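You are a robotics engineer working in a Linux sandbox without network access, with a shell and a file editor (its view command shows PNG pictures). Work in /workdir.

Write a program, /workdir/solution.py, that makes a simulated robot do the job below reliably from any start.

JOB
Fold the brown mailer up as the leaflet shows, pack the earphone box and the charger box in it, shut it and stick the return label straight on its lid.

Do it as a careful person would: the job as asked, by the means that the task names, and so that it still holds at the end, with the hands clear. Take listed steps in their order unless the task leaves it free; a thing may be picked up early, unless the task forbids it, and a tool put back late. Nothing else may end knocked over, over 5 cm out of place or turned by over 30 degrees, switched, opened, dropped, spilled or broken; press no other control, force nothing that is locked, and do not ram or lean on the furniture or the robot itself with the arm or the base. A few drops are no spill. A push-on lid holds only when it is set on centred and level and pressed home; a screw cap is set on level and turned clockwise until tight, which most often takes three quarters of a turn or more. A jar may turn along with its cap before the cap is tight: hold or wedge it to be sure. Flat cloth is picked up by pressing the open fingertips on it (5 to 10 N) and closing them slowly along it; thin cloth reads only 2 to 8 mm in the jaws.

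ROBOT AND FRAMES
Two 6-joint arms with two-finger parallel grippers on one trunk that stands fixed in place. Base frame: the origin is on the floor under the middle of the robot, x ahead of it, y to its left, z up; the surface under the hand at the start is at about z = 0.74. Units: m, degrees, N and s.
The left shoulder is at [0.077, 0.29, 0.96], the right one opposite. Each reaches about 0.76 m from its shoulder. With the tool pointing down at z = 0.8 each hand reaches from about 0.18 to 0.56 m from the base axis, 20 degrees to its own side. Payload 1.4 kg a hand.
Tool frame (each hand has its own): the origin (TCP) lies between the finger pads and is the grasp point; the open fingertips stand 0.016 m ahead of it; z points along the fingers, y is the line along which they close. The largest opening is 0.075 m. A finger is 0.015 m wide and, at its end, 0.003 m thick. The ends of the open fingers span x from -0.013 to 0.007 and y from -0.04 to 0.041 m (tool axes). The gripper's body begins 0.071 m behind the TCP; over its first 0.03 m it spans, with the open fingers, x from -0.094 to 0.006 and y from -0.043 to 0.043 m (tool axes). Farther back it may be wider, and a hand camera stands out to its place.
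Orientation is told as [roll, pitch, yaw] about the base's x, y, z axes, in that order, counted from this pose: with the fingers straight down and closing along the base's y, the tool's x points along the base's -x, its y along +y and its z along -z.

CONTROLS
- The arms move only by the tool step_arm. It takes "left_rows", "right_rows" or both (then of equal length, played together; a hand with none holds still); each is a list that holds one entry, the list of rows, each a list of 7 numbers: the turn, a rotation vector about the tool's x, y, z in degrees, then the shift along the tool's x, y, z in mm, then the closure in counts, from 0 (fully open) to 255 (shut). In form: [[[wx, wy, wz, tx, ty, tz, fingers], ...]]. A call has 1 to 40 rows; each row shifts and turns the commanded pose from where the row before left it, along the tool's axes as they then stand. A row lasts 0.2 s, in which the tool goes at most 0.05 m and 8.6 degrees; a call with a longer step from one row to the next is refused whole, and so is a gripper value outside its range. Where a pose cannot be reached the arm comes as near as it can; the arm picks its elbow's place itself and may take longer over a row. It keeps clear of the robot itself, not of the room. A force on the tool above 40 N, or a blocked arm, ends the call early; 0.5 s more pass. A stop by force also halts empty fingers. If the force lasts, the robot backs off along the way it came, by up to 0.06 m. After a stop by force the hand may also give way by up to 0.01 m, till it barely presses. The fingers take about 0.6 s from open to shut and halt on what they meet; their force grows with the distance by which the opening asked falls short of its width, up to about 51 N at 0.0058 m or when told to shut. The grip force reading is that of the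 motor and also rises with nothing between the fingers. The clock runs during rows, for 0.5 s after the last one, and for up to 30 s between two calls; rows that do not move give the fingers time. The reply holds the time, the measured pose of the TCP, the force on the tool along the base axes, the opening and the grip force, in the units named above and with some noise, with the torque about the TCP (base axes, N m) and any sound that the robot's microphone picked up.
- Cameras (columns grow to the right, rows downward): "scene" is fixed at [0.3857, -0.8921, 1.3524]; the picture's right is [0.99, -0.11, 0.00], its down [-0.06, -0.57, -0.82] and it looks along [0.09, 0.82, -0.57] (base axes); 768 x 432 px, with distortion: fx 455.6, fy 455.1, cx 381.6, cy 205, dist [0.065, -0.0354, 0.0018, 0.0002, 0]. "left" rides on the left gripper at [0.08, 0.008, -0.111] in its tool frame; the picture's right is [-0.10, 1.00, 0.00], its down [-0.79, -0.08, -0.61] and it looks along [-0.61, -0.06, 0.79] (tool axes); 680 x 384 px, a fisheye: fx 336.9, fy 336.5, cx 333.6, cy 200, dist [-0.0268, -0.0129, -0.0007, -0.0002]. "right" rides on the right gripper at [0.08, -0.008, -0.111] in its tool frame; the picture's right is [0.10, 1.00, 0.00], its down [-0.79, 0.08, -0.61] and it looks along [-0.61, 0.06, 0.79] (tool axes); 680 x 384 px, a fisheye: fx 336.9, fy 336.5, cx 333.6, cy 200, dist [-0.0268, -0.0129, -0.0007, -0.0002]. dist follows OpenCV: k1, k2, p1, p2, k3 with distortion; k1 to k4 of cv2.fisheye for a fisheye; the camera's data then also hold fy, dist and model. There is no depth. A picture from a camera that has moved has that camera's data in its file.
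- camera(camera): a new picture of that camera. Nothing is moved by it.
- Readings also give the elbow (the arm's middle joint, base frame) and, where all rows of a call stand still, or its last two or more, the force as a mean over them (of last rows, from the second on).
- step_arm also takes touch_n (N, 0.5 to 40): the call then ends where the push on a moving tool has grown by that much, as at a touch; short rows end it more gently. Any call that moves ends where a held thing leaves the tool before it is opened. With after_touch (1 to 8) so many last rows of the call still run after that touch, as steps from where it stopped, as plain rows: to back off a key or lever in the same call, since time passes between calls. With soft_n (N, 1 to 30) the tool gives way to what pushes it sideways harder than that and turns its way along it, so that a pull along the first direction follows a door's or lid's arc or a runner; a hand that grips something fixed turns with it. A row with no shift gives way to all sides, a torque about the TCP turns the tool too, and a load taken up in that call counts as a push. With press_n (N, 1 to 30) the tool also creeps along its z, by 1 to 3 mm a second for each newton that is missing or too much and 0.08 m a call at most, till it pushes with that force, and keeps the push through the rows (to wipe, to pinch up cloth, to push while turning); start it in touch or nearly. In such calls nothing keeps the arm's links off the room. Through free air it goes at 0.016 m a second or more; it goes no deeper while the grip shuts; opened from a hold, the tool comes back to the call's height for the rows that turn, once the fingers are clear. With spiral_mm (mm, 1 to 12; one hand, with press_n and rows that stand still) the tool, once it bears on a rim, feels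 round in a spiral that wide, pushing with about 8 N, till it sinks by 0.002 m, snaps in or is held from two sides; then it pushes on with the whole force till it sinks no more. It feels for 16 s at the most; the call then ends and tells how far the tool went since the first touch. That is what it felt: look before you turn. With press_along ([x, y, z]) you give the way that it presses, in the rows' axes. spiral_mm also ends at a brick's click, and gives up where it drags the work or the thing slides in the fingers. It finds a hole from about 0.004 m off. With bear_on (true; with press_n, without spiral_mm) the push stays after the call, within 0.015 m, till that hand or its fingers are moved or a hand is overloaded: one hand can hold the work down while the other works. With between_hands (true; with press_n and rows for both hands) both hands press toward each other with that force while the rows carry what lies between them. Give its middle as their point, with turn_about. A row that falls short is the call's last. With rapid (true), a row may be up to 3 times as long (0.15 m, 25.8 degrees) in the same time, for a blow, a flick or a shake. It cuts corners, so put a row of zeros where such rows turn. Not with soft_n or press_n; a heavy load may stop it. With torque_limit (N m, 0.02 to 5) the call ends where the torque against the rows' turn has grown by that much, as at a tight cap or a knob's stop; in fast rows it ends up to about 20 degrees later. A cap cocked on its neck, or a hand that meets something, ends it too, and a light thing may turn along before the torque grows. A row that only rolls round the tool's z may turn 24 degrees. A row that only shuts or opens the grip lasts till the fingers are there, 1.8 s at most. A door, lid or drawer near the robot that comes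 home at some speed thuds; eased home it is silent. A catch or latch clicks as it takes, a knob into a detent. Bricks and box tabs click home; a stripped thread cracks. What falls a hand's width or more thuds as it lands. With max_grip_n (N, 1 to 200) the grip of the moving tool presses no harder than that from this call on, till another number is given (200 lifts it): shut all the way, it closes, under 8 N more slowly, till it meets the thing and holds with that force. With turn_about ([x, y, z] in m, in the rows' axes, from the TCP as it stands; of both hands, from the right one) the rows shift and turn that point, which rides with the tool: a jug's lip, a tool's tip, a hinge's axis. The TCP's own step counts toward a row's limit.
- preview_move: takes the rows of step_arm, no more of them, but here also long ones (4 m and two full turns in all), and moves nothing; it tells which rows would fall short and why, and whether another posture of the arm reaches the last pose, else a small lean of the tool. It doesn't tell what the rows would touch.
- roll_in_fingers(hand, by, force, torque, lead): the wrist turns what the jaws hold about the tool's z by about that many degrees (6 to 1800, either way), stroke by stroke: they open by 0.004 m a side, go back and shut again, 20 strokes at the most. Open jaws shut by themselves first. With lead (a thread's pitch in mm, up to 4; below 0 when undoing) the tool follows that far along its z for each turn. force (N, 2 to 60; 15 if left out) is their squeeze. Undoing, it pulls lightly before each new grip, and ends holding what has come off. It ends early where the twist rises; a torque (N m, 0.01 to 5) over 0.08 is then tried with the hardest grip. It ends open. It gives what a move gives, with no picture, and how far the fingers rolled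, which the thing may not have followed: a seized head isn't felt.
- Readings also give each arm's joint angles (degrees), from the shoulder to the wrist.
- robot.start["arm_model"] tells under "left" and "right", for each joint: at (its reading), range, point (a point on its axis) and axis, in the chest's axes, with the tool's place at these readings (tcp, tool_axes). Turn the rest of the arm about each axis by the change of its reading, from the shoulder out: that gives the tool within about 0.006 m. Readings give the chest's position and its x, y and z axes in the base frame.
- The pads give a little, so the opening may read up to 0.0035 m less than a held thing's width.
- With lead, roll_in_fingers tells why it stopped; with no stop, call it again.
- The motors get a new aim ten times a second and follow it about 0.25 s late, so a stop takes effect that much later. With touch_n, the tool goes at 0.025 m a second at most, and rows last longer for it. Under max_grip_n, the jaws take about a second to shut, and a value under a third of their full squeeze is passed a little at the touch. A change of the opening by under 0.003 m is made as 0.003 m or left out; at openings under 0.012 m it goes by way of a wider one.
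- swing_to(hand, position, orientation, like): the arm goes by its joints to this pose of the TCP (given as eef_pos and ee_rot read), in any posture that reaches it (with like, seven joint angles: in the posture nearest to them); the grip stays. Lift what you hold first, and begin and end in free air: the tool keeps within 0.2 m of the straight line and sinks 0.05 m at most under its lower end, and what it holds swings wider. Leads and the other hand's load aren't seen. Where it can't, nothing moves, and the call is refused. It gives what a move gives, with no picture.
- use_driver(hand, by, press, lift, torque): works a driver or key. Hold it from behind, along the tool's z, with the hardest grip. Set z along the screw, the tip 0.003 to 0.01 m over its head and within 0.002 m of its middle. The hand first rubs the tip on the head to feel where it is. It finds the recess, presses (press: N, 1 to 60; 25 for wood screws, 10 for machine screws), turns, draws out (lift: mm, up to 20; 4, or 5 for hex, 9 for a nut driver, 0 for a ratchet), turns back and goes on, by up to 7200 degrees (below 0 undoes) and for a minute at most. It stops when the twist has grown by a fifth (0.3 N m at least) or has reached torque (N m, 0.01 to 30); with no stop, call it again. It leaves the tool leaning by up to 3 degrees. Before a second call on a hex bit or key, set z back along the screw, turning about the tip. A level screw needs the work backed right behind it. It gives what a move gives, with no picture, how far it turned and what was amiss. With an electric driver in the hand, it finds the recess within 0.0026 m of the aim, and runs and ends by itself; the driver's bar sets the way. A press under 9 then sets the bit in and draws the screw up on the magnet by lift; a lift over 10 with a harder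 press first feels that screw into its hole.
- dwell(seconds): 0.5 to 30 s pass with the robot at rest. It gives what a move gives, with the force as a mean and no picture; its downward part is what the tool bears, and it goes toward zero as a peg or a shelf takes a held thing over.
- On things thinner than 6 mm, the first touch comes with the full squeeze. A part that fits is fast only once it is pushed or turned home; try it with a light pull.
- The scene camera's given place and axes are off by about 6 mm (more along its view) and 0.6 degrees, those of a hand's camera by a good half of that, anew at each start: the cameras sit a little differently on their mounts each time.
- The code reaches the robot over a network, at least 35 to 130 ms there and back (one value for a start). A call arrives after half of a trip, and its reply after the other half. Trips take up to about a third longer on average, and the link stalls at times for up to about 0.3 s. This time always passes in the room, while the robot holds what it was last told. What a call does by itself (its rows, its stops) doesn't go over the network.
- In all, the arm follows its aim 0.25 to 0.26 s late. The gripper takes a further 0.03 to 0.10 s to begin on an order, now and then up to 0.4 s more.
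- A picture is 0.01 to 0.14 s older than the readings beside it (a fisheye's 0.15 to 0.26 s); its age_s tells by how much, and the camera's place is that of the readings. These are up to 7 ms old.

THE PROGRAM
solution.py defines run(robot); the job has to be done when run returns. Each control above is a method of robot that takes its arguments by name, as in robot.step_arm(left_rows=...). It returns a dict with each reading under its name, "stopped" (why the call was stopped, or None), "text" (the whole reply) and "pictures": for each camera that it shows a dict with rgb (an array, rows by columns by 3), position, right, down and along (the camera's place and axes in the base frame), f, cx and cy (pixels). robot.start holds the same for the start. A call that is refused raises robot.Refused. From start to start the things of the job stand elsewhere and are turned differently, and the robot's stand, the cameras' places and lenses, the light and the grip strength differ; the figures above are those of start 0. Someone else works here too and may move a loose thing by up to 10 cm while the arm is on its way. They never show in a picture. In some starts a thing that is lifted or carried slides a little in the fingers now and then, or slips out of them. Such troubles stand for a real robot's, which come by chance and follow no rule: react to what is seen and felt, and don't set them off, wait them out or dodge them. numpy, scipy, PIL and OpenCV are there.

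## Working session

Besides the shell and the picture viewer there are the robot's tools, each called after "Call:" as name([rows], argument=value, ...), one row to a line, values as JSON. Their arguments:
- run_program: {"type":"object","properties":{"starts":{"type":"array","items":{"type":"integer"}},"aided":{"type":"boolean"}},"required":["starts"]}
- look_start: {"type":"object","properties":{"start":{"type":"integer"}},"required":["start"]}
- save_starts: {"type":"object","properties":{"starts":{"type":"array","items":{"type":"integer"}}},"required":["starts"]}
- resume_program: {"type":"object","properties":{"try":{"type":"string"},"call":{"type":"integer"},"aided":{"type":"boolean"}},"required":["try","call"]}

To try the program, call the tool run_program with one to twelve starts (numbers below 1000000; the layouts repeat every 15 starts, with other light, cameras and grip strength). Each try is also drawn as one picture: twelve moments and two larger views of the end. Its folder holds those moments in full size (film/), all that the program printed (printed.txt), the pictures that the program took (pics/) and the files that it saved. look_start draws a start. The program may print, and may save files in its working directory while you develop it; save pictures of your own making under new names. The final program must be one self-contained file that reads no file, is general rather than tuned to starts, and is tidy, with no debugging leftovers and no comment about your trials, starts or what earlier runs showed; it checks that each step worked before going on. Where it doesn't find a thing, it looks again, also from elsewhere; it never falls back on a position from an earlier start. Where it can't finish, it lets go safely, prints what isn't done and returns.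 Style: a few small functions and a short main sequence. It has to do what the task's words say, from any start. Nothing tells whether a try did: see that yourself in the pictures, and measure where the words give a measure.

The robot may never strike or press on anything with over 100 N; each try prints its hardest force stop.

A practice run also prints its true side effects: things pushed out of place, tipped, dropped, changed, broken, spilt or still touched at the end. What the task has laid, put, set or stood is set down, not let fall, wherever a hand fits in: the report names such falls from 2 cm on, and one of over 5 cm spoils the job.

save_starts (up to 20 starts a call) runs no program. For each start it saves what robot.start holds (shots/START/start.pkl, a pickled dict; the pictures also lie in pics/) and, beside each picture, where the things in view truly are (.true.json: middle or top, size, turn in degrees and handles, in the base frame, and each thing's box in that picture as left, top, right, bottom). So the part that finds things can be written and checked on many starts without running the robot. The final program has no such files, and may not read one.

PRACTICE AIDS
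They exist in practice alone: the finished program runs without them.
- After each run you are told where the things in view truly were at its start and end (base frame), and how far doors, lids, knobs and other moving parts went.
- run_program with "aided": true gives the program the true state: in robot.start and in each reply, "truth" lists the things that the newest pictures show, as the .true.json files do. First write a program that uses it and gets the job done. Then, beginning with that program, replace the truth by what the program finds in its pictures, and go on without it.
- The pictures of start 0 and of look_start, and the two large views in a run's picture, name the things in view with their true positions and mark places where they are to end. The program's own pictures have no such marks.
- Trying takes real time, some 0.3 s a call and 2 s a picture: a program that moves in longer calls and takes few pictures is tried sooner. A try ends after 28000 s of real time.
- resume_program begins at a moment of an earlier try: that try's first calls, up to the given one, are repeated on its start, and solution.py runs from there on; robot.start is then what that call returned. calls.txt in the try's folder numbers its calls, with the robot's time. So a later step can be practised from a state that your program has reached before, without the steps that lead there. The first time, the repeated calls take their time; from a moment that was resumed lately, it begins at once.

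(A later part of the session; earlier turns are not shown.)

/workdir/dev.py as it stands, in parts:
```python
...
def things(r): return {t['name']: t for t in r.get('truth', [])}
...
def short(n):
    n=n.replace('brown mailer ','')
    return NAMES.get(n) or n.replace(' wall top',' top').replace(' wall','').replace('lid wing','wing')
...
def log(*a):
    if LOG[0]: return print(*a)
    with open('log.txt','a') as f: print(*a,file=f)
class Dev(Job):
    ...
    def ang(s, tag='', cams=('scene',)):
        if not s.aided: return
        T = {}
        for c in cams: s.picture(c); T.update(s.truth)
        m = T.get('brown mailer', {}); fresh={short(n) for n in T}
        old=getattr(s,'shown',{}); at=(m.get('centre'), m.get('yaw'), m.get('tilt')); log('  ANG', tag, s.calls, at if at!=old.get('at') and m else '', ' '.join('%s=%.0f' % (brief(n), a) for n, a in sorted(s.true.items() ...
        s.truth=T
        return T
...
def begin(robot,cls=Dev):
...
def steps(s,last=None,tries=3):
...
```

View /workdir/pics/b.png

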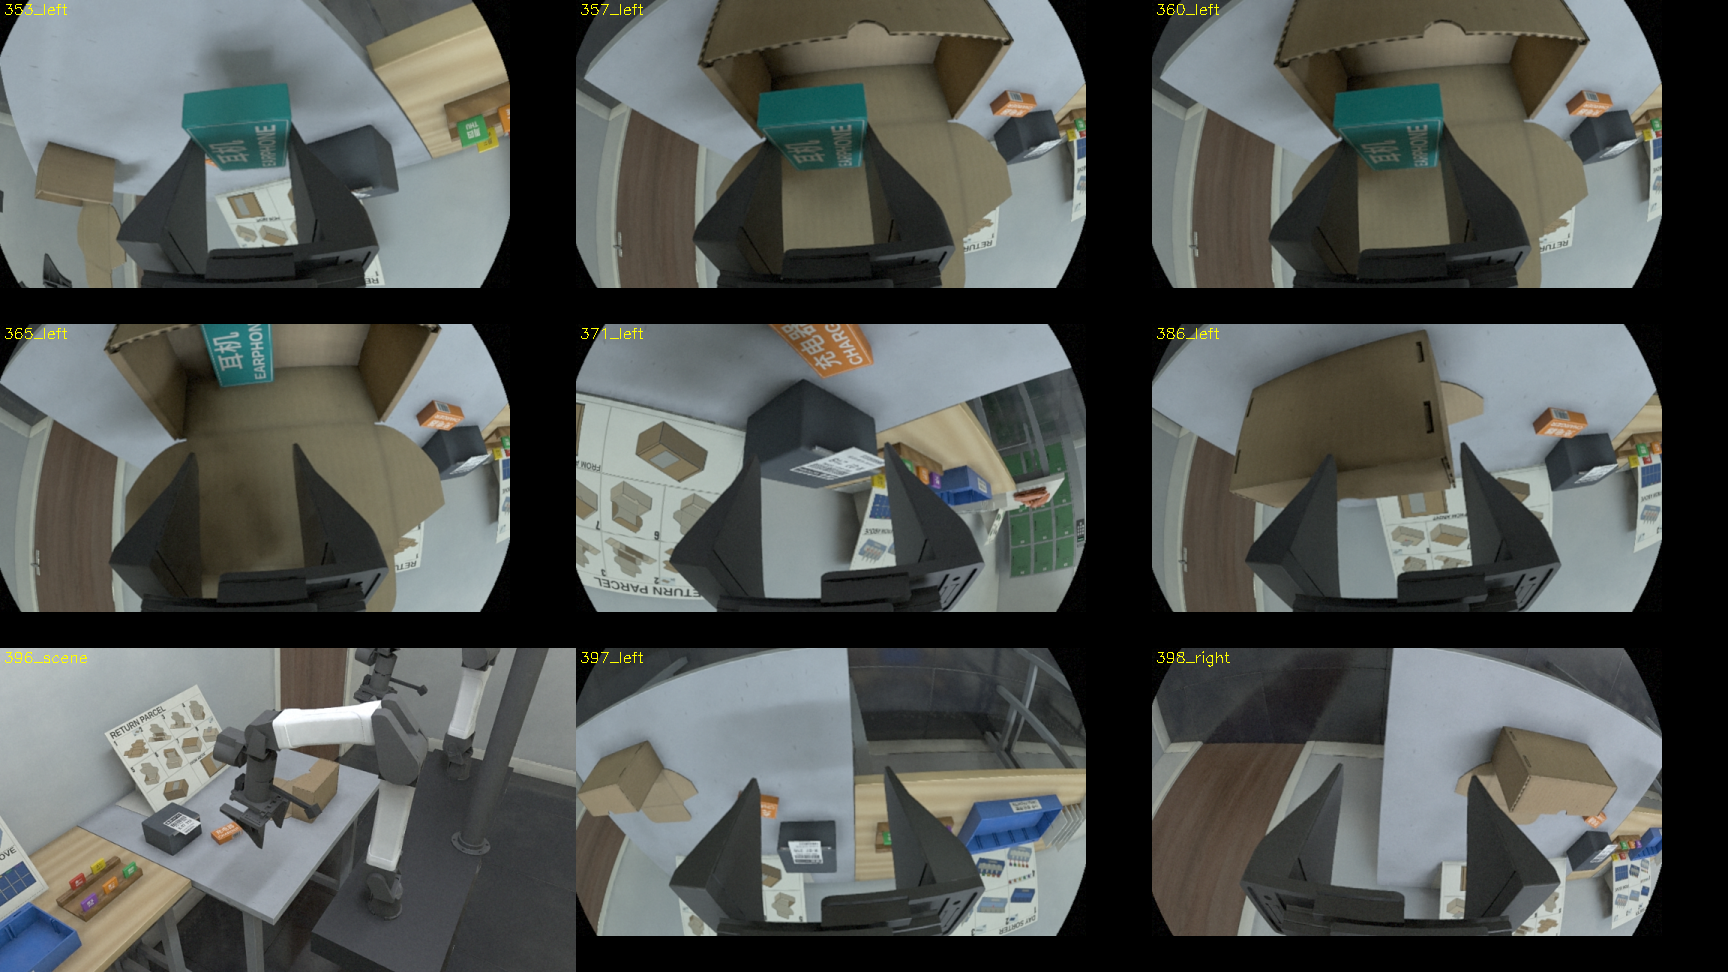

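View /workdir/pics/a.png

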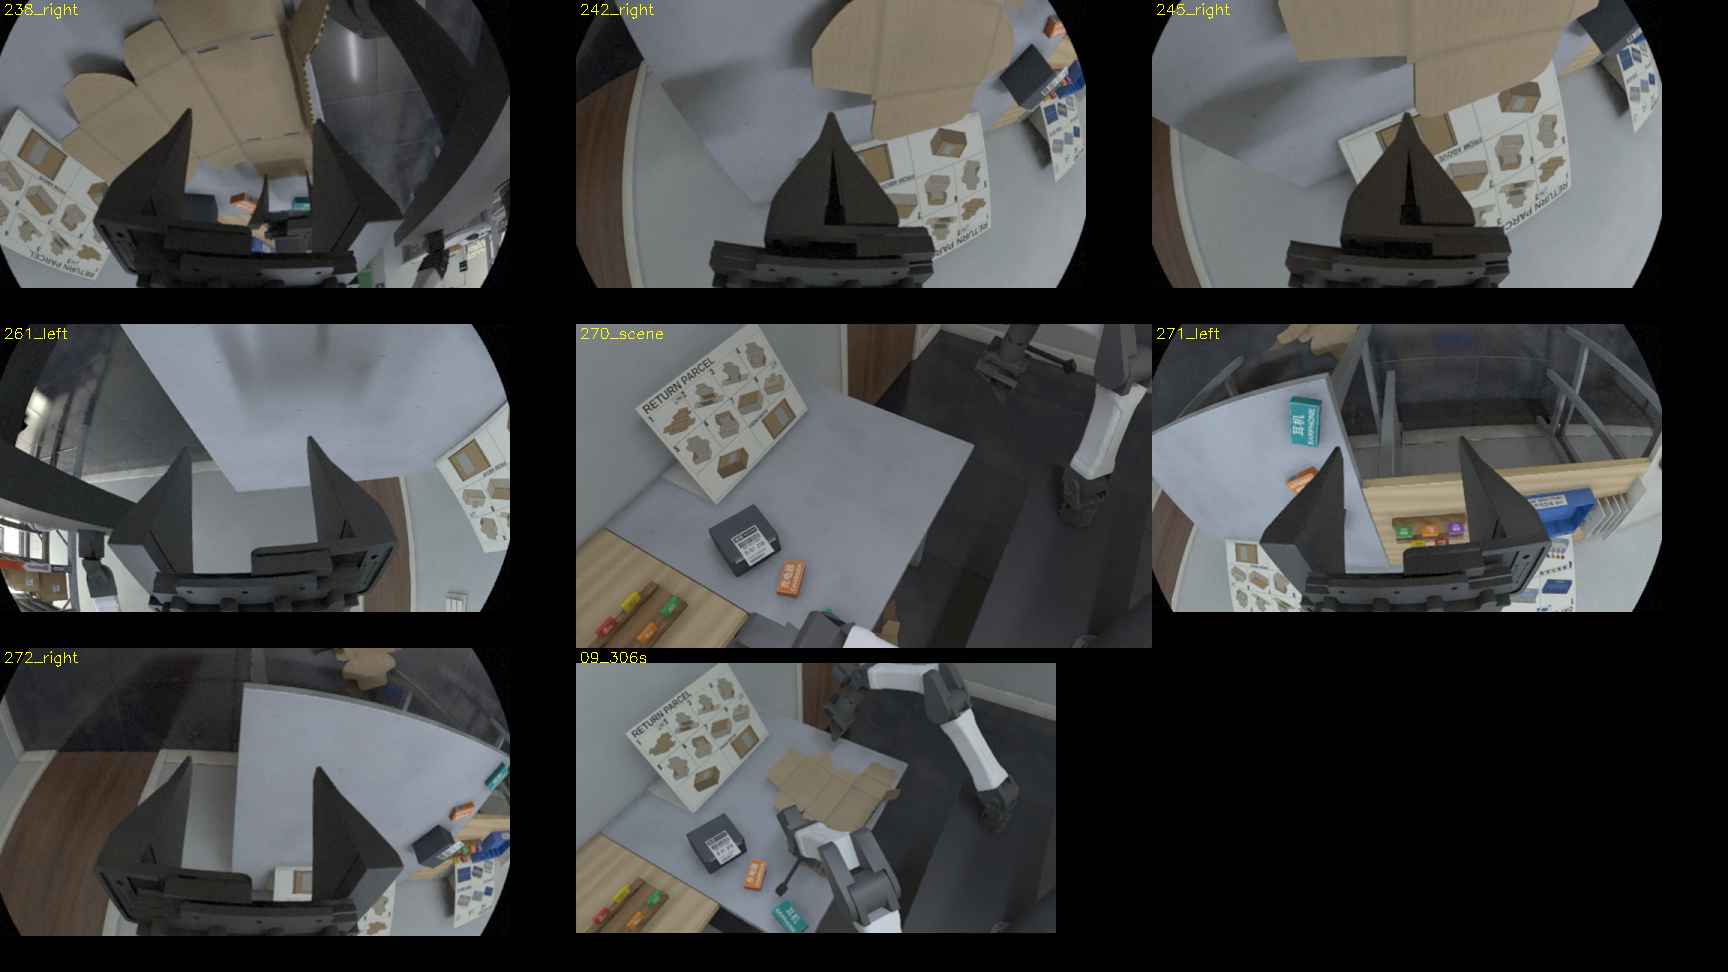

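```bash
cd /workdir; cat dev.py; cat stub.py; sed -n 150,251p plan.py; sed -n 284,329p plan.py
```

```text
# development helpers (never part of the final program)
import pickle, os, time, glob, sys, traceback
from main import *
import main
def fmt(): np.set_printoptions(precision=1, suppress=True, linewidth=250)
def things(r): return {t['name']: t for t in r.get('truth', [])}
NAMES={'front wall':'front','back wall':'back','lid':'lid','tuck flap':'flap'}
def short(n):
    n=n.replace('brown mailer ','')
    return NAMES.get(n) or n.replace(' wall top',' top').replace(' wall','').replace('lid wing','wing')
def brief(n): return n.replace('right ','R').replace('left ','L').replace(' ear','e')
LOG=[None]
def log(*a):
    if LOG[0]: return print(*a)
    with open('log.txt','a') as f: print(*a,file=f)
class Dev(Job):
    stops=[]; calls=0; last=0; true={}; truth={}; pic=None; worst=0; tries=3; aided=True; fit=(0,0)
    def call(s, name, **kw):
        s.calls += 1; r = Job.call(s,name,**kw)
        odd = [l[:200] for l in r['text'].split('\n') if not l.startswith(('left_', 'right_', 'chest', 't:','stops so far')) and 'joints allow a turn' not in l and l.strip()]
        if odd: log('  NOTE', s.calls, r['t'], odd)
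        s.last=s.calls
        with open('trace.txt','a') as f:
            for h in s.hands:
                if h.side+'_rows' in kw or kw.get('hand')==h.side: print(s.calls,r['t'],name[:4],sys._getframe(2).f_code.co_name if sys._getframe(2).f_code.co_name!='go' else sys._getframe(3).f_code.co_name,h.side[0],'tip',h.tip(),'goal',h.tip(0,h.goal),'F',h.flip@h.box[:3,:3].T@h.force,'op %.1f'%(h.opening*1000),'q',np.degrees(h.q).round(),file=f)
        return r
    def picture(s,name):
        robot=s.robot
        class Tap:
            def camera(**kw):
                s.calls+=1; r=robot.camera(**kw); s.truth=things(r); s.true={**s.true,**{short(n):t['now'] for n,t in s.truth.items() if 'now' in t}}; return r
        s.robot=Tap
        try: s.pic=Job.picture(s,name)
        finally: s.robot=robot
        p={k:v for k,v in s.pic.items() if k not in('rgb','raw')}; h=getattr(s,name,None)
        pickle.dump(dict(p,t=s.reply['t'],white=s.white[name],name=name,truth=s.truth,box=s.box,hbox=h and h.box,angles=dict(s.angles),opening=h and h.opening,mount=h and h.mount,jpg=cv2.imencode('.jpg',s.pic['raw'][...,::-1],[1,95])[1]),open('shot_%04d.pkl'%s.calls,'wb'))
        return s.pic
    def move(s,paths,**kw):
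        s.worst=0
        try: Job.move(s,paths,**kw)
        finally:
            if s.worst>.002: log('  IK SHORT',s.calls,round(s.worst*1000,1),[(h.side[0],np.degrees(h.wanted).round()) for h in paths])
    def dump(s,tag):
        robot,pic,r=s.robot,s.pic,s.reply; s.robot=s.pic=s.reply=None
        try:
            for f in ('/workdir/state/%s.pkl' % key(r),'state_%04d.pkl'%s.calls): pickle.dump(s, open(f, 'wb'))
        finally: s.robot,s.pic,s.reply=robot,pic,r
        log('==',tag,'resume at',s.last,'t',r['t'])
    def failed(s,trouble):
        log('!! FAILED',s.calls,trouble,[f.name+':%d'%f.lineno for f in traceback.extract_tb(sys.exc_info()[2])][1:])
        s.ang('failed',('scene','left','right')); s.dump('failure')
    def note(s,*a): log(' ',s.calls,*a)
    def where(s):
        m=s.truth.get('brown mailer') or s.truth.get('brown mailer inside')
        return 'true %s %s'%(np.array(m['centre'][:2])*1000,m['yaw']) if m else ''
    def whereis(s,name):
        t=s.truth.get('return label' if name=='label' else name)
        return 'is %s yaw %s tilt %s z %s'%(np.array(t['centre'])*1000,t['yaw'],t.get('tilt'),t.get('foot_top_z')) if t else ''
    def look(s,hand,loose=None,**kw):
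        old=hand.tip(); ok=Job.look(s,hand,loose,**kw)
        log('look',s.calls,hand.side[0],'' if ok else 'BAD',s.fit[0],'%.2f'%s.fit[1],'d',hand.tip()-old,'box',(s.box[:2,3]*1000).round(),'%.0f'%heading(s.box),s.where(),' '.join('%s %.0f(%s)'%(brief(k),s.angles.get(k,0),'%.0f'%s.true.get(k,-99) if k in map(short,s.truth) else '?') for k in loose or {}))
        import tt; cv2.imwrite('look_%04d.jpg'%s.calls,tt.draw(s.pic,inv(hand.box)@hand.now@hand.mount,s.angles))
        return ok
    def tell(s, hand, tag='', finger=0):
        log('%-8s' % tag, s.calls, hand.side[0], 'tip', hand.tip(finger), 'goal', hand.tip(finger,hand.goal), 'F', hand.flip@hand.box[:3, :3].T @ hand.force, 'op %.1f' % (hand.opening * 1000))
    def ang(s, tag='', cams=('scene',)):
        if not s.aided: return
        T = {}
        for c in cams: s.picture(c); T.update(s.truth)
        m = T.get('brown mailer', {}); fresh={short(n) for n in T}
        old=getattr(s,'shown',{}); at=(m.get('centre'), m.get('yaw'), m.get('tilt')); log('  ANG', tag, s.calls, at if at!=old.get('at') and m else '', ' '.join('%s=%.0f' % (brief(n), a) for n, a in sorted(s.true.items()) if n in fresh and abs(a-old.get(n,0)) > 1.5)); s.shown={**old,'at':at,**{n:a for n,a in s.true.items() if n in fresh and abs(a-old.get(n,0))>1.5}}
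        s.truth=T
        return T
def key(r): return '%.1f_%.4f_%.4f' % (r['t'], r['left_eef_pos'][0], r['right_eef_pos'][1])
def begin(robot,cls=Dev):
    fmt(); cv2.setNumThreads(1)
    if robot.start['t'] == 0: s=cls(robot); s.reply=robot.start
    else:
        me = np.array(key(robot.start).split('_'), float)
        f = min(glob.glob('/workdir/state/*.pkl'), key=lambda f: np.abs((np.array(f.split('/')[-1][:-4].split('_'), float) - me) * [.001, 1, 1]).sum())
        log('resume', f, me); s = pickle.load(open(f, 'rb')); s.robot = robot; s.left.read(robot.start); s.right.read(robot.start); s.reply=robot.start; s.calls=s.last
    s.aided='truth' in robot.start
    return s
def steps(s,last=None,tries=3):
    s.tries=tries
    for what,*step in STEPS:
        if what not in s.done:
            t0=time.process_time()
            try: trouble=not attempt(s,what,*step)
            except Exception: log(traceback.format_exc()); print('crash in',what); return
            if trouble: log('GAVE UP',what,trouble); print('gave up:',what,trouble); return
            s.done.add(what); s.dump('DONE %s (cpu %.0f)'%(what,time.process_time()-t0))
        if what==last: return
    log('ALL DONE')
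def shot(f):
    p=pickle.load(open(f,'rb')); p['raw']=cv2.imdecode(p['jpg'],1)[...,::-1].copy(); p['rgb']=p['raw']/p['white']
    if p['mount'] is not None:
        class A: opening=p['opening']; mount=p['mount']
        p['rgb'][hidden(p,A)]=np.nan
    return p
def on_level(picture, camera, pixels, z):
    v = rays(picture, camera, pixels)
    return camera[:3, 3] + v * ((z - camera[2, 3]) / v[:, 2:])


import os; os.environ['OMP_NUM_THREADS']=os.environ['OPENBLAS_NUM_THREADS']='1'
import sys; sys.path.insert(0,'/workdir')
import dev
def run(robot): dev.steps(dev.begin(robot),None,tries=4)
            cost = lack(job.site.clearance(points), 22) + lack(points[..., 0] / MM, 130) + lack(job.site.support(places[:, None]), 80)
            cost += lack(job.site.clearance(points, BOXES), 22) / 10
            options.append((cost.mean() + np.linalg.norm(bulge) / MM / 4 + abs(turning) / 10, path))
    return min(options, key=lambda option: option[0])[1]


def slide_spots(job, poses, spots):
    """The two spots at which the hands can best press on the mailer while it goes through these poses."""
    clouds, costs = {}, {}
    for hand in job.hands:
        places = spread(poses, spots).swapaxes(0, 1)
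        tools = np.array([[hand.over(p, 3)[0] for p in path] for path in places])
        clouds[hand] = spread(tools, hand_points(0))
        costs[hand] = lack(hand.room(tools), 14) + lack(job.site.support(places), 25) + lack(job.site.clearance(clouds[hand]).min(-1), 15)

    def cost(pair):
        a, b = clouds[job.left][pair[0]], clouds[job.right][pair[1]]
        gaps = np.linalg.norm(a[:, :, None] - b[:, None], axis=-1).ravel() / MM
        apart = (a[:, 0, 1] - b[:, 0, 1]) / MM
        return costs[job.left][pair[0]] + costs[job.right][pair[1]] + lack(gaps, 75) + lack(apart, 260) / 100

    pair = min(np.ndindex(len(spots), len(spots)), key=cost)
    job.note('spots', spots[list(pair), :2].ravel() / MM, 'cost %.0f' % cost(pair) ** .5)  #dev
    return dict(zip(job.hands, spots[list(pair)]))


def stroke(job, goal, force):
    """Drags the mailer toward a pose by the fingertips that press on it, and takes it to have nearly kept up with them."""
    start, tip, shares = job.box, (.0065, 0, .016), np.linspace(0, 1, 7)
    tracks = {h: np.array([apply(blend(start, goal, t) @ inv(start) @ h.goal, tip) for t in shares]) for h in job.hands}
    try:
        job.move({h: [h.over(b, 3, .55 * force * unit(b - a + 1e-9) - (0, 0, force)) for a, b in zip(track, track[1:])]
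                  + [h.over(track[-1], 3, (0, 0, -force))] for h, track in tracks.items()}, speed=15)
    finally:
        gone = shares[np.argmin(sum(np.linalg.norm(track - apply(h.now, tip), axis=1) for h, track in tracks.items()))]
        job.place(blend(start, goal, .85 * gone))
        job.note('stroke to', goal[:2, 3] / MM, round(heading(goal)), '%.2f' % gone)  #dev


def slide(job, path, spots, force=7):
    """Presses a fingertip of each hand on the card and slides the mailer along the path, stroke by stroke."""
    def distance(A, B):
        return np.linalg.norm(apply(A, spots) - apply(B, spots), axis=1).max() / MM

    for hand in job.hands:
        hand.grip = SHUT
    for _ in range(12):
        if distance(job.box, path[-1]) < 12:
            return
        ahead = path[np.argmin([distance(job.box, P) for P in path]):]
        goal = [P for i, P in enumerate(ahead) if i == 0 or distance(job.box, P) < 170 and abs(wrap(heading(P) - heading(job.box))) < 38][-1]
        chosen = slide_spots(job, np.array([blend(job.box, goal, t) for t in (0, .5, 1)]), spots)
        job.move({h: [h.lifted(110), h.over(apply(job.box, chosen[h]), 110)] for h in job.hands}, max_grip_n=200, **FAST)
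        try:
            job.move({h: [h.over(apply(job.box, chosen[h]), z, (0, 0, -f)) for z, f in ((25, 0), (14, 0), (8, 0), (3, 1), (3, 4), (3, force))]
                      for h in job.hands}, speed=35, spin=7)
            for _ in range(3):
                stroke(job, goal, force)
                seen = job.look(job.right, **WIDE) or job.look(job.left, **WIDE)
                if not seen or distance(goal, path[-1]) > 1 or not 7 < distance(job.box, goal) < 40:
                    break
        except Stopped:
            seen = False
        job.move({h: [h.shifted(0, 0, 0), h.shifted(0, 0, 110)] for h in job.hands})
        require(seen or job.look(job.right, **WIDE), 'the mailer was lost from sight')
    raise Failed('the mailer does not slide')


# ---------------------------------------------------------------- the small boxes
PACKING = (0, 34)
GRASPS = [(yaw, pitch) for yaw in (0, 180) for pitch in (-15, 0, 12, 25, 38)]
HARD = 220
STANDING = ((-97, -60, -99), (97, 60, 72)), ((-140, 49, 70), (140, 64, 240))


def on_box(hand, place, grasp, z, down=0, x=0, y=0):
    """The waypoint of a grip on the middle of a small box's long sides; the grasp is the tool's yaw and pitch."""
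    yaw, pitch = grasp
    back = (9 - .14 * pitch) * np.cos(np.radians(yaw))
    return hand.at(x, y - back, z + .22 * max(0, -pitch), yaw, pitch, push=(0, 0, -down), box=place)


def others(job, name):
    return [other for other in BOXES if other != name and other not in job.done]


def hand_cost(job, name, tools, points, wanted=8, mailer=None):
    """How badly each row of the left hand's poses suits its reach and the things about, with the mailer among them once it stands."""
    mailer, points = job.box if job.angles else mailer, spread(tools, points).reshape(len(tools), -1, 3)
    clear = job.site.clearance(points, others(job, name))
    if mailer is not None:
        clear = np.min([clear, *(outside(mailer, points, *block) for block in STANDING)], 0)
    return 2 * lack(job.left.room(tools), 8) + 3 * lack(clear, wanted)


def grasp_cost(job, name, places, grasp, mailer=None):
    """How badly this grasp suits a small box at each of these places."""
    tools = places[:, None] @ np.array([on_box(job.left, np.eye(4), grasp, z)[0] for z in (3, 55, 110)])
    stopped = sum((np.abs(tools - M) < (.35, .35, .35, .07)).all((2, 3)).any(1) for M in job.stops)
    return hand_cost(job, name, tools, hand_points(BOXES[name][0] + 16), 8, mailer) + 150 * stopped


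    job.note('find', name, '%.2f' % score, place[:2, 3] / MM, round(heading(place)), job.whereis(name))  #dev
    if score < SURE[name]:
        return None
    if abs(wrap(heading(place) - heading(was))) > 90:
        place = place @ pose(rz(180))
    job.site.things[name] = place
    return np.linalg.norm(apply(place, rectangle(.05, .08)) - apply(was, rectangle(.05, .08)), axis=1).max() / MM


def search(job, name):
    """Looks for a small box or the label all over the table."""
    hand = job.left
    for _, *view in OVERVIEWS[2:]:
        waypoint = hand.at(*view, box=on_table(0, 0, -90))
        if hand_cost(job, name, waypoint[0][None, None], hand_points(75), 20)[0] < HARD:
            travel(job, waypoint, grip=OPEN)
            score, place = find(job.view(hand), name)
            if score > SURE[name] + .08:
                job.site.things[name] = place
                return
    raise Failed(f'the {name} is not to be seen')


def take_box(job, hand, name, grasp):
    """Picks a small box up; False if it is not where it was thought to be or is not held."""
    things, width = job.site.things, BOXES[name][0]
    travel(job, *[on_box(hand, things[name], grasp, z) for z in (110, 45)], name=name, grip=OPEN)
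    for _ in range(3):
        moved = find_again(job, hand, name)
        if moved is None:
            search(job, name)
        if moved is None or moved > 30 or moved > 8 and grasp_cost(job, name, things[name][None], grasp)[0] > 1.5 * HARD:
            return False
        if moved < 5 and hand.tip()[2] < 36:
            break
        job.go(hand, on_box(hand, things[name], grasp, 30))
    job.go(hand, *[on_box(hand, things[name], grasp, z) for z in (28, 28, 8, 3, 3)], grip=counts(width + 16), speed=15)
    job.go(hand, *[hand.stay()] * 3, grip=SHUT, max_grip_n=25)
    job.tell(hand, 'gripped')  #dev
    if abs(hand.opening / MM - width) < 5:
        job.carried = name, things[name], grasp
        return True
    job.go(hand, hand.stay(), raised(hand.stay(), 100), grip=OPEN)
    return False
```

```bash
cd /workdir; cmp solution.py old/solution_096.py && cat > solution.py <<'E'
import os; os.environ['OMP_NUM_THREADS']=os.environ['OPENBLAS_NUM_THREADS']='1'
import sys; sys.path.insert(0,'/workdir')
import dev
class Spy(dev.Dev):
    spy=False
    def call(s,name,**kw):
        r=dev.Dev.call(s,name,**kw)
        if s.spy:
            s.aided=True; s.ang('spy',('scene',)); s.aided=False
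        return r
dev.Spy=Spy
def run(robot):
    y=[t for t in robot.start['truth'] if t['name']=='charger box'][0]['centre'][1]
    s=dev.begin(robot); s.aided=False
    before,last=('stand the front wall up','stand the back wall up') if y<.15 else ('pack the earphone box','pack the charger box')
    dev.steps(s,before,tries=4)
    dump=s.dump
    class R:
        Refused=robot.Refused
        def camera(_,**kw): return robot.camera(**kw)
        def swing_to(_,**kw): return robot.swing_to(**kw)
        def step_arm(_,**kw):
            r=robot.step_arm(**kw)
            T=dev.things(robot.camera(camera='scene'))
            m=T.get('brown mailer',{})
            dev.log('   SPY',s.calls,r['t'],m.get('centre'),m.get('yaw'),m.get('tilt'),{dev.short(n):round(t['now']) for n,t in T.items() if 'now' in t and dev.short(n) in('back','lid','front')})
            return r
    s.robot=R()
    dev.steps(s,last,tries=1)
E
python3 -c "
import pickle,glob
print(glob.glob('shots/*')[:20])"
```

```text
['shots/3', 'shots/108', 'shots/106', 'shots/8', 'shots/5', 'shots/113', 'shots/9', 'shots/2', 'shots/11', 'shots/13', 'shots/112', 'shots/6', 'shots/14', 'shots/119', 'shots/109', 'shots/105', 'shots/117', 'shots/118', 'shots/122', 'shots/111']
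```

Call:
run_program(starts=[1085,1054], aided=true)

```text
start 1085: the program ran to its end; ended at 296 s after 212 calls; force stops 0; side effects: return box left inner is still touched; picture: runs/098_start1085/film.png
truly, at the start (base frame, m): brown mailer middle [0.533, -0.334, 0.741], turned 27.0 degrees; earphone box middle [0.476, 0.034, 0.749], turned 94.0 degrees; brown mailer inside top [0.532, -0.33, 0.743], turned 27.0 degrees; charger box middle [0.56, 0.105, 0.75], turned -70.0 degrees; return label middle [0.658, 0.105, 0.815], turned -112.0 degrees; brown mailer left back ear middle [0.391, -0.307, 0.741], turned to 0.0 degrees (shut 90.0, open 0.0); brown mailer left lid wing middle [0.357, -0.224, 0.741], turned to 0.0 degrees (shut 90.0, open 0.0); brown mailer left outer wall middle [0.42, -0.392, 0.741], turned to -0.0 degrees (shut 90.0, open 0.0); brown mailer left wall top middle [0.388, -0.408, 0.741], turned to -0.0 degrees (shut 90.0, open 0.0); brown mailer back wall middle [0.492, -0.253, 0.741], turned to -0.0 degrees (shut 90.0, open 0.0); brown mailer left inner wall middle [0.355, -0.425, 0.741], turned to -0.0 degrees (shut 90.0, open 0.0); brown mailer lid middle [0.452, -0.175, 0.741], turned to -0.0 degrees (shut 90.0, open 0.0); brown mailer left front ear middle [0.471, -0.465, 0.741], turned to -0.0 degrees (shut 90.0, open 0.0); brown mailer tuck flap middle [0.413, -0.099, 0.741], turned to -0.0 degrees (shut 90.0, open 0.0); brown mailer front wall middle [0.574, -0.413, 0.741], turned to 0.0 degrees (shut 90.0, open 0.0); brown mailer right back ear middle [0.595, -0.202, 0.741], turned to 0.0 degrees (shut 90.0, open 0.0)
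truly, at the end (base frame, m): brown mailer middle [0.416, -0.222, 0.742], turned -95.0 degrees; earphone box middle [0.415, 0.16, 0.749], turned 159.0 degrees; brown mailer inside top [0.42, -0.222, 0.743], turned -95.0 degrees; charger box middle [0.56, 0.105, 0.75], turned -70.0 degrees; return label middle [0.658, 0.105, 0.815], turned -112.0 degrees; brown mailer left inner wall middle [0.433, -0.022, 0.741], turned to 0.5 degrees (shut 90.0, open 0.0); brown mailer left wall top middle [0.43, -0.058, 0.741], turned to -0.4 degrees (shut 90.0, open 0.0); brown mailer left outer wall middle [0.427, -0.095, 0.742], turned to -0.1 degrees (shut 90.0, open 0.0); brown mailer right lid wing middle [0.486, -0.335, 0.861], turned to 1.3 degrees (shut 90.0, open 0.0); brown mailer right inner wall middle [0.4, -0.421, 0.742], turned to 0.1 degrees (shut 90.0, open 0.0); brown mailer left back ear middle [0.492, -0.113, 0.772], turned to -7.5 degrees (shut 90.0, open 0.0); brown mailer right wall top middle [0.403, -0.385, 0.742], turned to 0.1 degrees (shut 90.0, open 0.0); brown mailer left front ear middle [0.355, -0.106, 0.774], turned to -37.2 degrees (shut 90.0, open 0.0); brown mailer right back ear middle [0.473, -0.341, 0.772], turned to -7.5 degrees (shut 90.0, open 0.0); brown mailer right outer wall middle [0.406, -0.348, 0.742], turned to 0.0 degrees (shut 90.0, open 0.0); brown mailer right front ear middle [0.337, -0.325, 0.774], turned to -37.2 degrees (shut 90.0, open 0.0)
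truly, parts that move: brown mailer left back ear turns from 90 (shut) to 0 (open) degrees: 0 at the start, -19.4 to 0.3 on the way, -7.5 at the end; brown mailer left lid wing turns from 90 (shut) to 0 (open) degrees: 0 at the start, 0 to 0.3 on the way, 0.3 at the end; brown mailer left outer wall turns from 90 (shut) to 0 (open) degrees: -0 at the start, -0.4 to -0 on the way, -0.1 at the end; brown mailer left wall top turns from 90 (shut) to 0 (open) degrees: -0 at the start, -0.6 to 0.5 on the way, -0.4 at the end; brown mailer back wall turns from 90 (shut) to 0 (open) degrees: -0 at the start, -0.1 to 146.2 on the way, 78.5 at the end; brown mailer left inner wall turns from 90 (shut) to 0 (open) degrees: -0 at the start, -0 to 0.7 on the way, 0.5 at the end; brown mailer lid turns from 90 (shut) to 0 (open) degrees: -0 at the start, -0.1 to 1.7 on the way, 1.3 at the end; brown mailer left front ear turns from 90 (shut) to 0 (open) degrees: -0 at the start, -71.8 to 0.4 on the way, -37.2 at the end

start 1054: the program ran to its end; ended at 687 s after 467 calls; force stops 0; side effects: none; picture: runs/098_start1054/film.png
truly, at the start (base frame, m): brown mailer middle [0.382, -0.039, 0.741], turned -83.0 degrees; earphone box middle [0.484, 0.298, 0.749], turned 139.0 degrees; brown mailer inside top [0.386, -0.039, 0.743], turned -83.0 degrees; charger box middle [0.584, 0.174, 0.75], turned -110.0 degrees; return label middle [0.66, 0.264, 0.815], turned -93.0 degrees; brown mailer front wall middle [0.293, -0.05, 0.741], turned to -0.0 degrees (shut 90.0, open 0.0); brown mailer left inner wall middle [0.359, 0.159, 0.741], turned to 0.0 degrees (shut 90.0, open 0.0); brown mailer left front ear middle [0.28, 0.065, 0.741], turned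 to -0.0 degrees (shut 90.0, open 0.0); brown mailer right front ear middle [0.307, -0.164, 0.741], turned to -0.0 degrees (shut 90.0, open 0.0); brown mailer left wall top middle [0.363, 0.123, 0.741], turned to 0.0 degrees (shut 90.0, open 0.0); brown mailer left outer wall middle [0.367, 0.087, 0.741], turned to -0.0 degrees (shut 90.0, open 0.0); brown mailer right outer wall middle [0.396, -0.166, 0.741], turned to -0.0 degrees (shut 90.0, open 0.0); brown mailer right wall top middle [0.4, -0.202, 0.741], turned to 0.0 degrees (shut 90.0, open 0.0); brown mailer back wall middle [0.471, -0.029, 0.741], turned to -0.0 degrees (shut 90.0, open 0.0); brown mailer left back ear middle [0.457, 0.085, 0.741], turned to 0.0 degrees (shut 90.0, open 0.0); brown mailer right back ear middle [0.483, -0.144, 0.741], turned to 0.0 degrees (shut 90.0, open 0.0)
truly, at the end (base frame, m): brown mailer middle [0.378, -0.061, 0.741], turned -97.0 degrees; earphone box middle [0.385, -0.09, 0.752], turned 172.0 degrees; brown mailer inside top [0.382, -0.061, 0.743], turned -97.0 degrees; charger box middle [0.389, -0.026, 0.753], turned 172.0 degrees; return label middle [0.66, 0.264, 0.815], turned -93.0 degrees; brown mailer lid middle [0.434, -0.068, 0.863], turned to 0.7 degrees (shut 90.0, open 0.0); brown mailer left wall top middle [0.39, 0.029, 0.809], turned to 82.1 degrees (shut 90.0, open 0.0); brown mailer tuck flap middle [0.432, -0.067, 0.948], turned to 0.2 degrees (shut 90.0, open 0.0); brown mailer front wall middle [0.322, -0.054, 0.775], turned to 90.3 degrees (shut 90.0, open 0.0); brown mailer left lid wing middle [0.447, 0.038, 0.863], turned to 0.8 degrees (shut 90.0, open 0.0); brown mailer left inner wall middle [0.389, 0.025, 0.776], turned to 97.2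 degrees (shut 90.0, open 0.0); brown mailer left front ear middle [0.359, 0.033, 0.774], turned to 89.5 degrees (shut 90.0, open 0.0); brown mailer left outer wall middle [0.39, 0.032, 0.775], turned to 89.6 degrees (shut 90.0, open 0.0); brown mailer left back ear middle [0.421, 0.025, 0.774], turned to 89.5 degrees (shut 90.0, open 0.0); brown mailer back wall middle [0.434, -0.068, 0.775], turned to 90.1 degrees (shut 90.0, open 0.0); brown mailer right wall top middle [0.367, -0.15, 0.809], turned to 80.8 degrees (shut 90.0, open 0.0)
truly, parts that move: brown mailer front wall turns from 90 (shut) to 0 (open) degrees: -0 at the start, -0.2 to 160 on the way, 90.3 at the end; brown mailer left inner wall turns from 90 (shut) to 0 (open) degrees: 0 at the start, 0 to 111 on the way, 97.2 at the end; brown mailer left front ear turns from 90 (shut) to 0 (open) degrees: -0 at the start, -63.6 to 162.5 on the way, 89.5 at the end; brown mailer right front ear turns from 90 (shut) to 0 (open) degrees: -0 at the start, -63.6 to 172 on the way, 89.5 at the end; brown mailer left wall top turns from 90 (shut) to 0 (open) degrees: 0 at the start, -0.6 to 99.4 on the way, 82.1 at the end; brown mailer left outer wall turns from 90 (shut) to 0 (open) degrees: -0 at the start, -0.2 to 90.4 on the way, 89.6 at the end; brown mailer right outer wall turns from 90 (shut) to 0 (open) degrees: -0 at the start, -0.1 to 90.4 on the way, 89.7 at the end; brown mailer right wall top turns from 90 (shut) to 0 (open) degrees: 0 at the start, 0 to 99.5 on the way, 80.8 at the end
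Could not fold the left side, as the left tabs have not clicked home.
```

```bash
cd /workdir; cp old/solution_096.py solution.py; tail -32 runs/098_start1085/log.txt | cut -c1-230; echo; grep -n "DONE pack the earphone" -B14 -A45 runs/098_start1054/log.txt | cut -c1-230; tail -16 runs/098_start1085/trace.txt | cut -c1-200
```

```text
  160 dip 3.8 on edge -0.69 21 [  43.7 -120.7   -3.5] [ 43.8 -58.4   1.3] [ 2.6 -2.7 15.4]
edge     161 r tip [  43.7 -120.9   -3.5] goal [  45.  -123.1   -1.2] F [ 1.8 -3.6 15.7] op 63.0
  IK SHORT 162 3.1 [('r', array([ 13.,  60.,  77.,  87.,  80., -77.]))]
top      162 r tip [  46.4 -101.8   42. ] goal [  45.  -105.    45.8] F [ 1.  -1.8 18.6] op 62.8
look 168 r  148 0.69 d [-8.4 -0.6 -0.6] box [ 422. -223.] -95 true [ 414. -220.] -95.0 front 16(16)
== DONE crease the front wall (cpu 1) resume at 167 t 241.7
look 171 r  108 0.64 d [8.8 1.  1.1] box [ 422. -215.] -95 true [ 414. -220.] -95.0 front 15(16)
bite     172 r tip [ -22.  -116.6    5.7] goal [ -20.  -121.2    5.7] F [ 0.3 -5.5  1.7] op 75.0
  173 level 34
over 31 7.7 180 r tip [-20.3   4.1  14.9] goal [-20.   -2.6  26.9] F [ 1.  -6.2 29.2] op 75.0
look 184 r  143 0.69 d [ -8.3 -16.4   1.2] box [ 432. -224.] -92 true [ 424. -222.] -93.0 front 91(93) Rfronte -39(-37) Lfronte -30(-37)
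look 187 r  158 0.72 d [-0.7  1.3 -1. ] box [ 431. -225.] -93 true [ 424. -222.] -93.0 front 92(93) Rfronte -40(-37) Lfronte -30(-37)
== DONE stand the front wall up (cpu 1) resume at 186 t 268.2
   SPY 188 272.4 [0.423, -0.222, 0.742] -93.0 0 {'lid': 0}
   SPY 189 273.2 [0.423, -0.222, 0.742] -93.0 0 {'lid': 0}
look 190 r  113 0.83 d [-1.2  3.1  0.7] box [ 428. -225.] -93 true [ 423. -222.] -93.0 back 15(?)
  190 hook pitch 36
   SPY 191 274.9 [0.423, -0.222, 0.742] -93.0 0 {'lid': 0, 'back': 16}
   SPY 192 275.8 [0.423, -0.222, 0.742] -93.0 0 {'lid': 0, 'back': 16}
look 193 r  71 0.76 d [3.1 1.8 0.2] box [ 428. -225.] -92 true [ 423. -222.] -93.0 back 15(16)
   SPY 194 277.9 [0.419, -0.222, 0.742] -94.0 0 {'lid': 0, 'back': 16}
bite     194 r tip [ 92.6 223.8  24.1] goal [ 90.  227.   26.4] F [0.8 7.2 0.5] op 0.0
   SPY 195 284.6 [0.416, -0.222, 0.741] -95.0 0 {'back': 143, 'lid': 2, 'front': 93}
  195 level 41
   SPY 196 285.6 [0.416, -0.222, 0.741] -95.0 0 {'back': 146, 'lid': 2, 'front': 93}
over 13 0.0 196 r tip [44.9 -4.4 37.6] goal [45.   8.7 32.6] F [ 3.   4.2 17.8] op 0.0
   SPY 197 290.3 [0.416, -0.222, 0.742] -95.0 0 {'lid': 1, 'back': 78}
   SPY 198 291.8 [0.416, -0.222, 0.742] -95.0 0 {'front': 93}
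   SPY 199 294.8 [0.416, -0.222, 0.742] -95.0 0 {}
   SPY 200 295.6 [0.416, -0.222, 0.742] -95.0 0 {}
look 201 r  106 0.69 d [ 1.3 11.   0.3] box [ 420. -221.] -94 true [ 416. -222.] -95.0 back 78(?) lid 4(?) front 93(?)
== DONE stand the back wall up (cpu 1) resume at 200 t 295.6

149-  359 travel cost 5 (plain 5) [207.   8. 160.] [291.  23. 136.] [375.  37. 111.]
150-  362 find earphone box 0.81 [451. 225.] -140 is [468. 220. 749.] yaw 131.0 tilt 0 z [0.74, 0.758]
151-  362 pack earphone box [  0.  102.5] [451. 225.] -140
152-  362 travel cost 3 (plain 3) [375.  37.  47.] [339.  32. 103.] [303.  26. 111.]
153-  365 find earphone box 0.93 [452. 221.] -138 is [468. 220. 749.] yaw 131.0 tilt 0 z [0.74, 0.758]
154-  368 find earphone box 0.93 [452. 220.] -138 is [468. 220. 749.] yaw 131.0 tilt 0 z [0.74, 0.758]
155-gripped  370 l tip [297.7  24.7   2.2] goal [297.8  27.8   4.5] F [ 0.6 -1.9  1.3] op 48.8
156-  373 in hand earphone box 0.67 [-1.3 -2.7  3.2] 1.1 is [471. 217. 790.] yaw 132.0 tilt 0 z [0.781, 0.799] true [385. -62.] -99.0
157-  373 travel cost 14 (plain 369) [298.  28.  46.] [124. -58. 130.] [-31. -26. 125.]
158-DESYNC   375 l tip [-25.6 -18.6  98. ] goal [-31.  -14.2 104.9] F [ 1.6 -1.2 -1. ] op 48.8
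159-  377 in hand earphone box 0.59 [ -1.9 -10.2   5.6] 3.4 is [373. -91. 843.] yaw 170.0 tilt 2 z [0.833, 0.854] true [385. -62.] -99.0
160-look 380 l  131 0.85 d [-1. -2. -4.] box [375. -65.] -99 true [385. -62.] -99.0 lid -1(-1)
161-set down 381 l tip [-26.5  -3.7   5.1] goal [-31.    2.8   6. ] F [ 0.9 -2.   5.7] op 48.8
162-  385 packed earphone box 0.68 [26.8 13.8] is [391. -90. 752.] yaw 170.0 tilt 0 z [0.743, 0.761] true [385. -62.] -99.0
163:== DONE pack the earphone box (cpu 2) resume at 386 t 609.7
164-  386 pack charger box [48.4 52.4] [571. 174.] -13
165-  386 drag charger box (30, 38, 0) [-40.  40.] cost 0 9
166-  386 travel cost 60 (plain 926) [-31. -26. 125.] [236. -77. 167.] [266. 158. 107.]
167-   SPY 387 615.5 [0.385, -0.062, 0.743] -99.0 1 {'lid': -2, 'back': 89}
168-   SPY 388 616.5 [0.385, -0.062, 0.743] -99.0 1 {'lid': -2, 'back': 89}
169-DESYNC   388 l tip [260.6 161.8  92.6] goal [265.9 157.9  77.4] F [1.8 3.1 8.7] op 74.7
170-  390 find charger box 0.60 [569. 168.] -22 is [584. 174. 750.] yaw -110.0 tilt 0 z [0.74, 0.76]
171-   SPY 391 620.2 [0.384, -0.06, 0.741] -98.0 0 {'back': 90, 'lid': 1}
172-   SPY 392 622.6 [0.384, -0.06, 0.741] -98.0 0 {'back': 90, 'lid': 1}
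173-   SPY 393 623.6 [0.384, -0.06, 0.741] -98.0 0 {'back': 90, 'lid': 1}
174-   SPY 394 624.8 [0.384, -0.06, 0.741] -98.0 0 {'lid': 1, 'back': 90}
175-   SPY 395 625.8 [0.384, -0.06, 0.741] -98.0 0 {'lid': 1, 'back': 90}
176-  396 find charger box 0.69 [533. 213.] -20 is [548. 216. 750.] yaw -109.0 tilt 0 z [0.74, 0.76]
177-  396 park charger box (180, 12) [540. 200.] -30 cost 1
178-  396 travel cost 9 (plain 9) [293. 111.  97.] [296. 111. 100.] [306. 116. 107.]
179-   SPY 397 632.5 [0.384, -0.06, 0.741] -98.0 0 {'back': 90, 'lid': 1}
180-   SPY 398 633.5 [0.384, -0.06, 0.741] -98.0 0 {'back': 90, 'lid': 1}
181-  399 find charger box 0.89 [537. 214.] -20 is [548. 216. 750.] yaw -109.0 tilt 0 z [0.74, 0.76]
182-   SPY 400 634.8 [0.384, -0.06, 0.741] -98.0 0 {'back': 90}
183-   SPY 401 635.8 [0.384, -0.06, 0.741] -98.0 0 {'back': 90}
184-  402 find charger box 0.88 [537. 216.] -20 is [548. 216. 750.] yaw -109.0 tilt 0 z [0.74, 0.76]
185-   SPY 403 638.1 [0.384, -0.06, 0.741] -98.0 0 {'back': 90}
186-   SPY 404 640.3 [0.384, -0.06, 0.741] -98.0 0 {'back': 90}
187-gripped  404 l tip [311.1 116.1  -3.4] goal [309.5 119.3   0.4] F [ 0.3 -1.7  0. ] op 45.5
188-   SPY 405 641.3 [0.384, -0.06, 0.741] -98.0 0 {'back': 90}
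189-  405 travel cost 37 (plain 80) [309. 119.  12.] [293.  63. 130.] [294. 126.  92.]
190-   SPY 406 644.6 [0.384, -0.06, 0.741] -98.0 0 {'lid': 1, 'back': 90}
191-   SPY 407 647.0 [0.384, -0.06, 0.741] -98.0 0 {'back': 90, 'lid': 1}
192-set down 407 l tip [296.3 123.2  -4. ] goal [293.8 125.9   0.4] F [-0.9  0.8  4.5] op 45.5
193-   SPY 408 648.2 [0.384, -0.06, 0.741] -98.0 0 {'back': 90, 'lid': 1}
194-   SPY 409 650.4 [0.384, -0.06, 0.741] -98.0 0 {'lid': 1}
195-  409 pack charger box [ 0.  72.4] [540. 200.] -30
196-  409 travel cost 34 (plain 36) [294. 126. 107.] [355. 112. 105.] [283. 122. 107.]
197-   SPY 410 657.5 [0.384, -0.06, 0.741] -98.0 0 {'back': 90, 'lid': 1}
198-   SPY 411 658.5 [0.384, -0.06, 0.741] -98.0 0 {'back': 90, 'lid': 1}
199-  412 find charger box 0.87 [534. 198.] -31 is [547. 203. 750.] yaw -120.0 tilt 0 z [0.74, 0.76]
200-   SPY 413 659.9 [0.384, -0.06, 0.741] -98.0 0 {'back': 90, 'lid': 1}
201-   SPY 414 660.9 [0.384, -0.06, 0.741] -98.0 0 {'back': 90, 'lid': 1}
202-  415 find charger box 0.88 [533. 196.] -31 is [547. 203. 750.] yaw -120.0 tilt 0 z [0.74, 0.76]
203-   SPY 416 663.1 [0.384, -0.06, 0.741] -98.0 0 {'back': 90, 'lid': 1}
204-   SPY 417 665.3 [0.384, -0.06, 0.741] -98.0 0 {'back': 90, 'lid': 1}
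205-gripped  417 l tip [278.8 113.2  -2.6] goal [278.  115.3   0.4] F [0.7 0.3 1.5] op 45.6
206-   SPY 418 666.9 [0.384, -0.06, 0.742] -98.0 0 {'back': 90, 'lid': 1}
207-   SPY 419 667.9 [0.384, -0.06, 0.742] -98.0 0 {'back': 90, 'lid': 1}
208-  420 in hand charger box 0.57 [-2.4 -9.8  5.1] 3.1 is [544. 204. 789.] yaw -121.0 tilt 0 z [0.779, 0.799] true [384. -60.] -98.0
181 264.1 step move r tip [-20.  -43.  108.8] goal [-19.9 -43.3 110.3] F [ 0.7 -0.9 -0.8] op 74.8 q [ 20.  17. 110.  47.  79. -64.]
182 265.4 step move r tip [120.4 -19.9 127.7] goal [120.  -20.  129.9] F [-0.6 -2.  -0.4] op 74.8 q [ -7.  13. 111.  51.  73. -72.]
183 266.2 step move r tip [121.5 -19.8 127.7] goal [120.  -20.  129.9] F [-1.  -1.7 -0.8] op 74.8 q [ -8.  13. 111.  51.  73. -72.]
185 267.4 step move r tip [120.8 -20.7 127.3] goal [120.  -20.  129.8] F [-0.  -2.2 -0.3] op 74.8 q [ -9.  18. 106.  53.  72. -76.]
186 268.2 step move r tip [120.8 -20.6 127.4] goal [120.  -20.  129.8] F [-0.4 -1.4 -0.2] op 74.8 q [ -9.  18. 106.  53.  72. -76.]
188 272.4 step move r tip [149.5 159.5  99.8] goal [149.9 159.7  99.7] F [-0.8 -2.6 -0.1] op 0.0 q [-15.  54.  57.  49.  68.  -4.]
189 273.2 step move r tip [149.8 159.5  99.7] goal [149.9 159.7  99.7] F [-0.8 -2.9 -0.1] op 0.0 q [-15.  54.  57.  49.  68.  -4.]
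191 274.9 step move r tip [ 90.7 235.4  72. ] goal [ 90.  236.6  71.9] F [-1.5 -5.7  0.2] op 0.0 q [-11.  61.  56.  28.  64.  10.]
192 275.8 step move r tip [ 90.6 236.3  72.3] goal [ 90.  236.6  71.9] F [-0.8 -1.5 -0.6] op 0.0 q [-11.  61.  56.  28.  64.  10.]
194 277.9 step move r tip [ 92.6 223.8  24.1] goal [ 90.  227.   26.4] F [0.8 7.2 0.5] op 0.0 q [-11.  62.  65.  18.  64.  10.]
195 284.6 step move r tip [45.1 -1.8 41. ] goal [45.  10.4 35. ] F [ 0.8  3.3 13.4] op 0.0 q [-6. 45. 89. 51. 67. -4.]
196 285.6 step move r tip [44.9 -4.4 37.6] goal [45.   8.7 32.6] F [ 3.   4.2 17.8] op 0.0 q [-6. 45. 90. 51. 67. -4.]
197 290.3 step move r tip [ 89.8  99.2 204.2] goal [ 90.  100.5 203.8] F [-1.2 -4.6 -2.3] op 0.0 q [-13.  49.  44.  79.  59.  -5.]
198 291.8 step move r tip [218.3  78.9 181.6] goal [220.   79.9 185. ] F [-0.5 -1.4 -0.2] op 0.0 q [-25.  47.  49.  76.  67. -18.]
199 294.8 step move r tip [188.8  -2.6 100.9] goal [190.1   0.3 100.2] F [ 0.7  0.6 -0.1] op 0.0 q [-24.  29.  97.  59.  62. -98.]
200 295.6 step move r tip [188.5  -2.8 100.8] goal [190.1   0.3 100.2] F [ 0.  -0.3  1.1] op 0.0 q [-24.  29.  97.  60.  62. -98.]
```

```bash
cd /workdir; cmp solution.py runs/097_start1094/solution.py && cmp solution.py runs/096_start1059/solution.py && echo same; grep -nE "open\(|import |#dev|truth|pickle" solution.py; python3 -m py_compile solution.py && echo compiles; cat ends.py; cat /tmp/inside.py; python3 ends.py 097; cp pics/a.png pics/b.png; for d in runs/096_* runs/097_*; do echo "$d: $(tr '\n' '|' < $d/printed.txt | cut -c1-200)"; done
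```

```text
same
2:import contextlib
3:import re
5:import cv2
6:import numpy as np
7:from scipy.optimize import least_squares
8:from scipy.spatial import cKDTree
9:from scipy.spatial.transform import Rotation
compiles
# the last own picture of each try of a run
import sys,glob,cv2,numpy as np
ims=[]
for d in sorted(glob.glob('runs/%s_*'%sys.argv[1])):
    f=sorted(glob.glob(d+'/pics/*_right.png'))[-1]; im=cv2.imread(f)[:300,90:590]
    im=np.uint8(255*(im/255)**.7); im=cv2.resize(im,(425,255),interpolation=cv2.INTER_AREA); cv2.putText(im,d[14:],(4,16),0,.55,(0,0,255),2); ims.append(im)
cols=4; ims+=[ims[0]*0]*(-len(ims)%cols)
cv2.imwrite('pics/a.png',np.vstack([np.hstack(ims[i:i+cols]) for i in range(0,len(ims),cols)]))
import glob,cv2,numpy as np,sys
ims=[]
for d in sorted(glob.glob('runs/%s_*'%sys.argv[1])):
    fs=sorted(glob.glob(d+'/pics/*_left.png')); n=np.array([int(f.split('/')[-1][:-9]) for f in fs])
    gaps=np.nonzero(np.diff(n)>44)[0]; i=gaps[-1]-2
    im=cv2.imread(fs[i])[:300,130:550]; im=(255*(im/255.)**.7).astype(np.uint8)
    cv2.putText(im,d[-4:]+' '+str(n[i]),(3,16),0,.6,(0,0,255),2); ims.append(im)
while len(ims)%4: ims.append(ims[0]*0)
cv2.imwrite('pics/a.png',np.vstack([np.hstack(ims[i:i+4]) for i in range(0,len(ims),4)]))
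runs/096_start1059: 
runs/096_start1060: Could not crease the back wall, as a move was stopped.|
runs/096_start1061: 
runs/096_start1063: Could not fold the left side, as the left tabs have not clicked home.|
runs/096_start1065: 
runs/096_start1066: 
runs/096_start1068: Could not crease the back wall, as a move was stopped.|
runs/096_start1069: 
runs/096_start1070: Could not pack the charger box, as the charger box has slipped in the fingers.|
runs/096_start1071: 
runs/096_start1073: 
runs/096_start1079: 
runs/097_start1045: 
runs/097_start1054: Could not pack the charger box, as a move was stopped.|Could not pack the charger box, as the mailer is not to be seen.|Could not pack the charger box, as the mailer is not to be seen.|Could not pack 
runs/097_start1057: 
runs/097_start1062: 
runs/097_start1067: 
runs/097_start1072: 
runs/097_start1074: Could not pack the charger box, as the charger box has slipped in the fingers.|Could not pack the charger box, as the charger box has slipped in the fingers.|
runs/097_start1077: Could not turn the right ears in, as the right ears do not stay in.|
runs/097_start1078: 
runs/097_start1082: 
runs/097_start1085: Could not stand the back wall up, as the back wall has slipped off the finger.|Could not stand the back wall up, as the mailer is not to be seen.|Could not stand the back wall up, as the mailer is not
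runs/097_start1094: 
```

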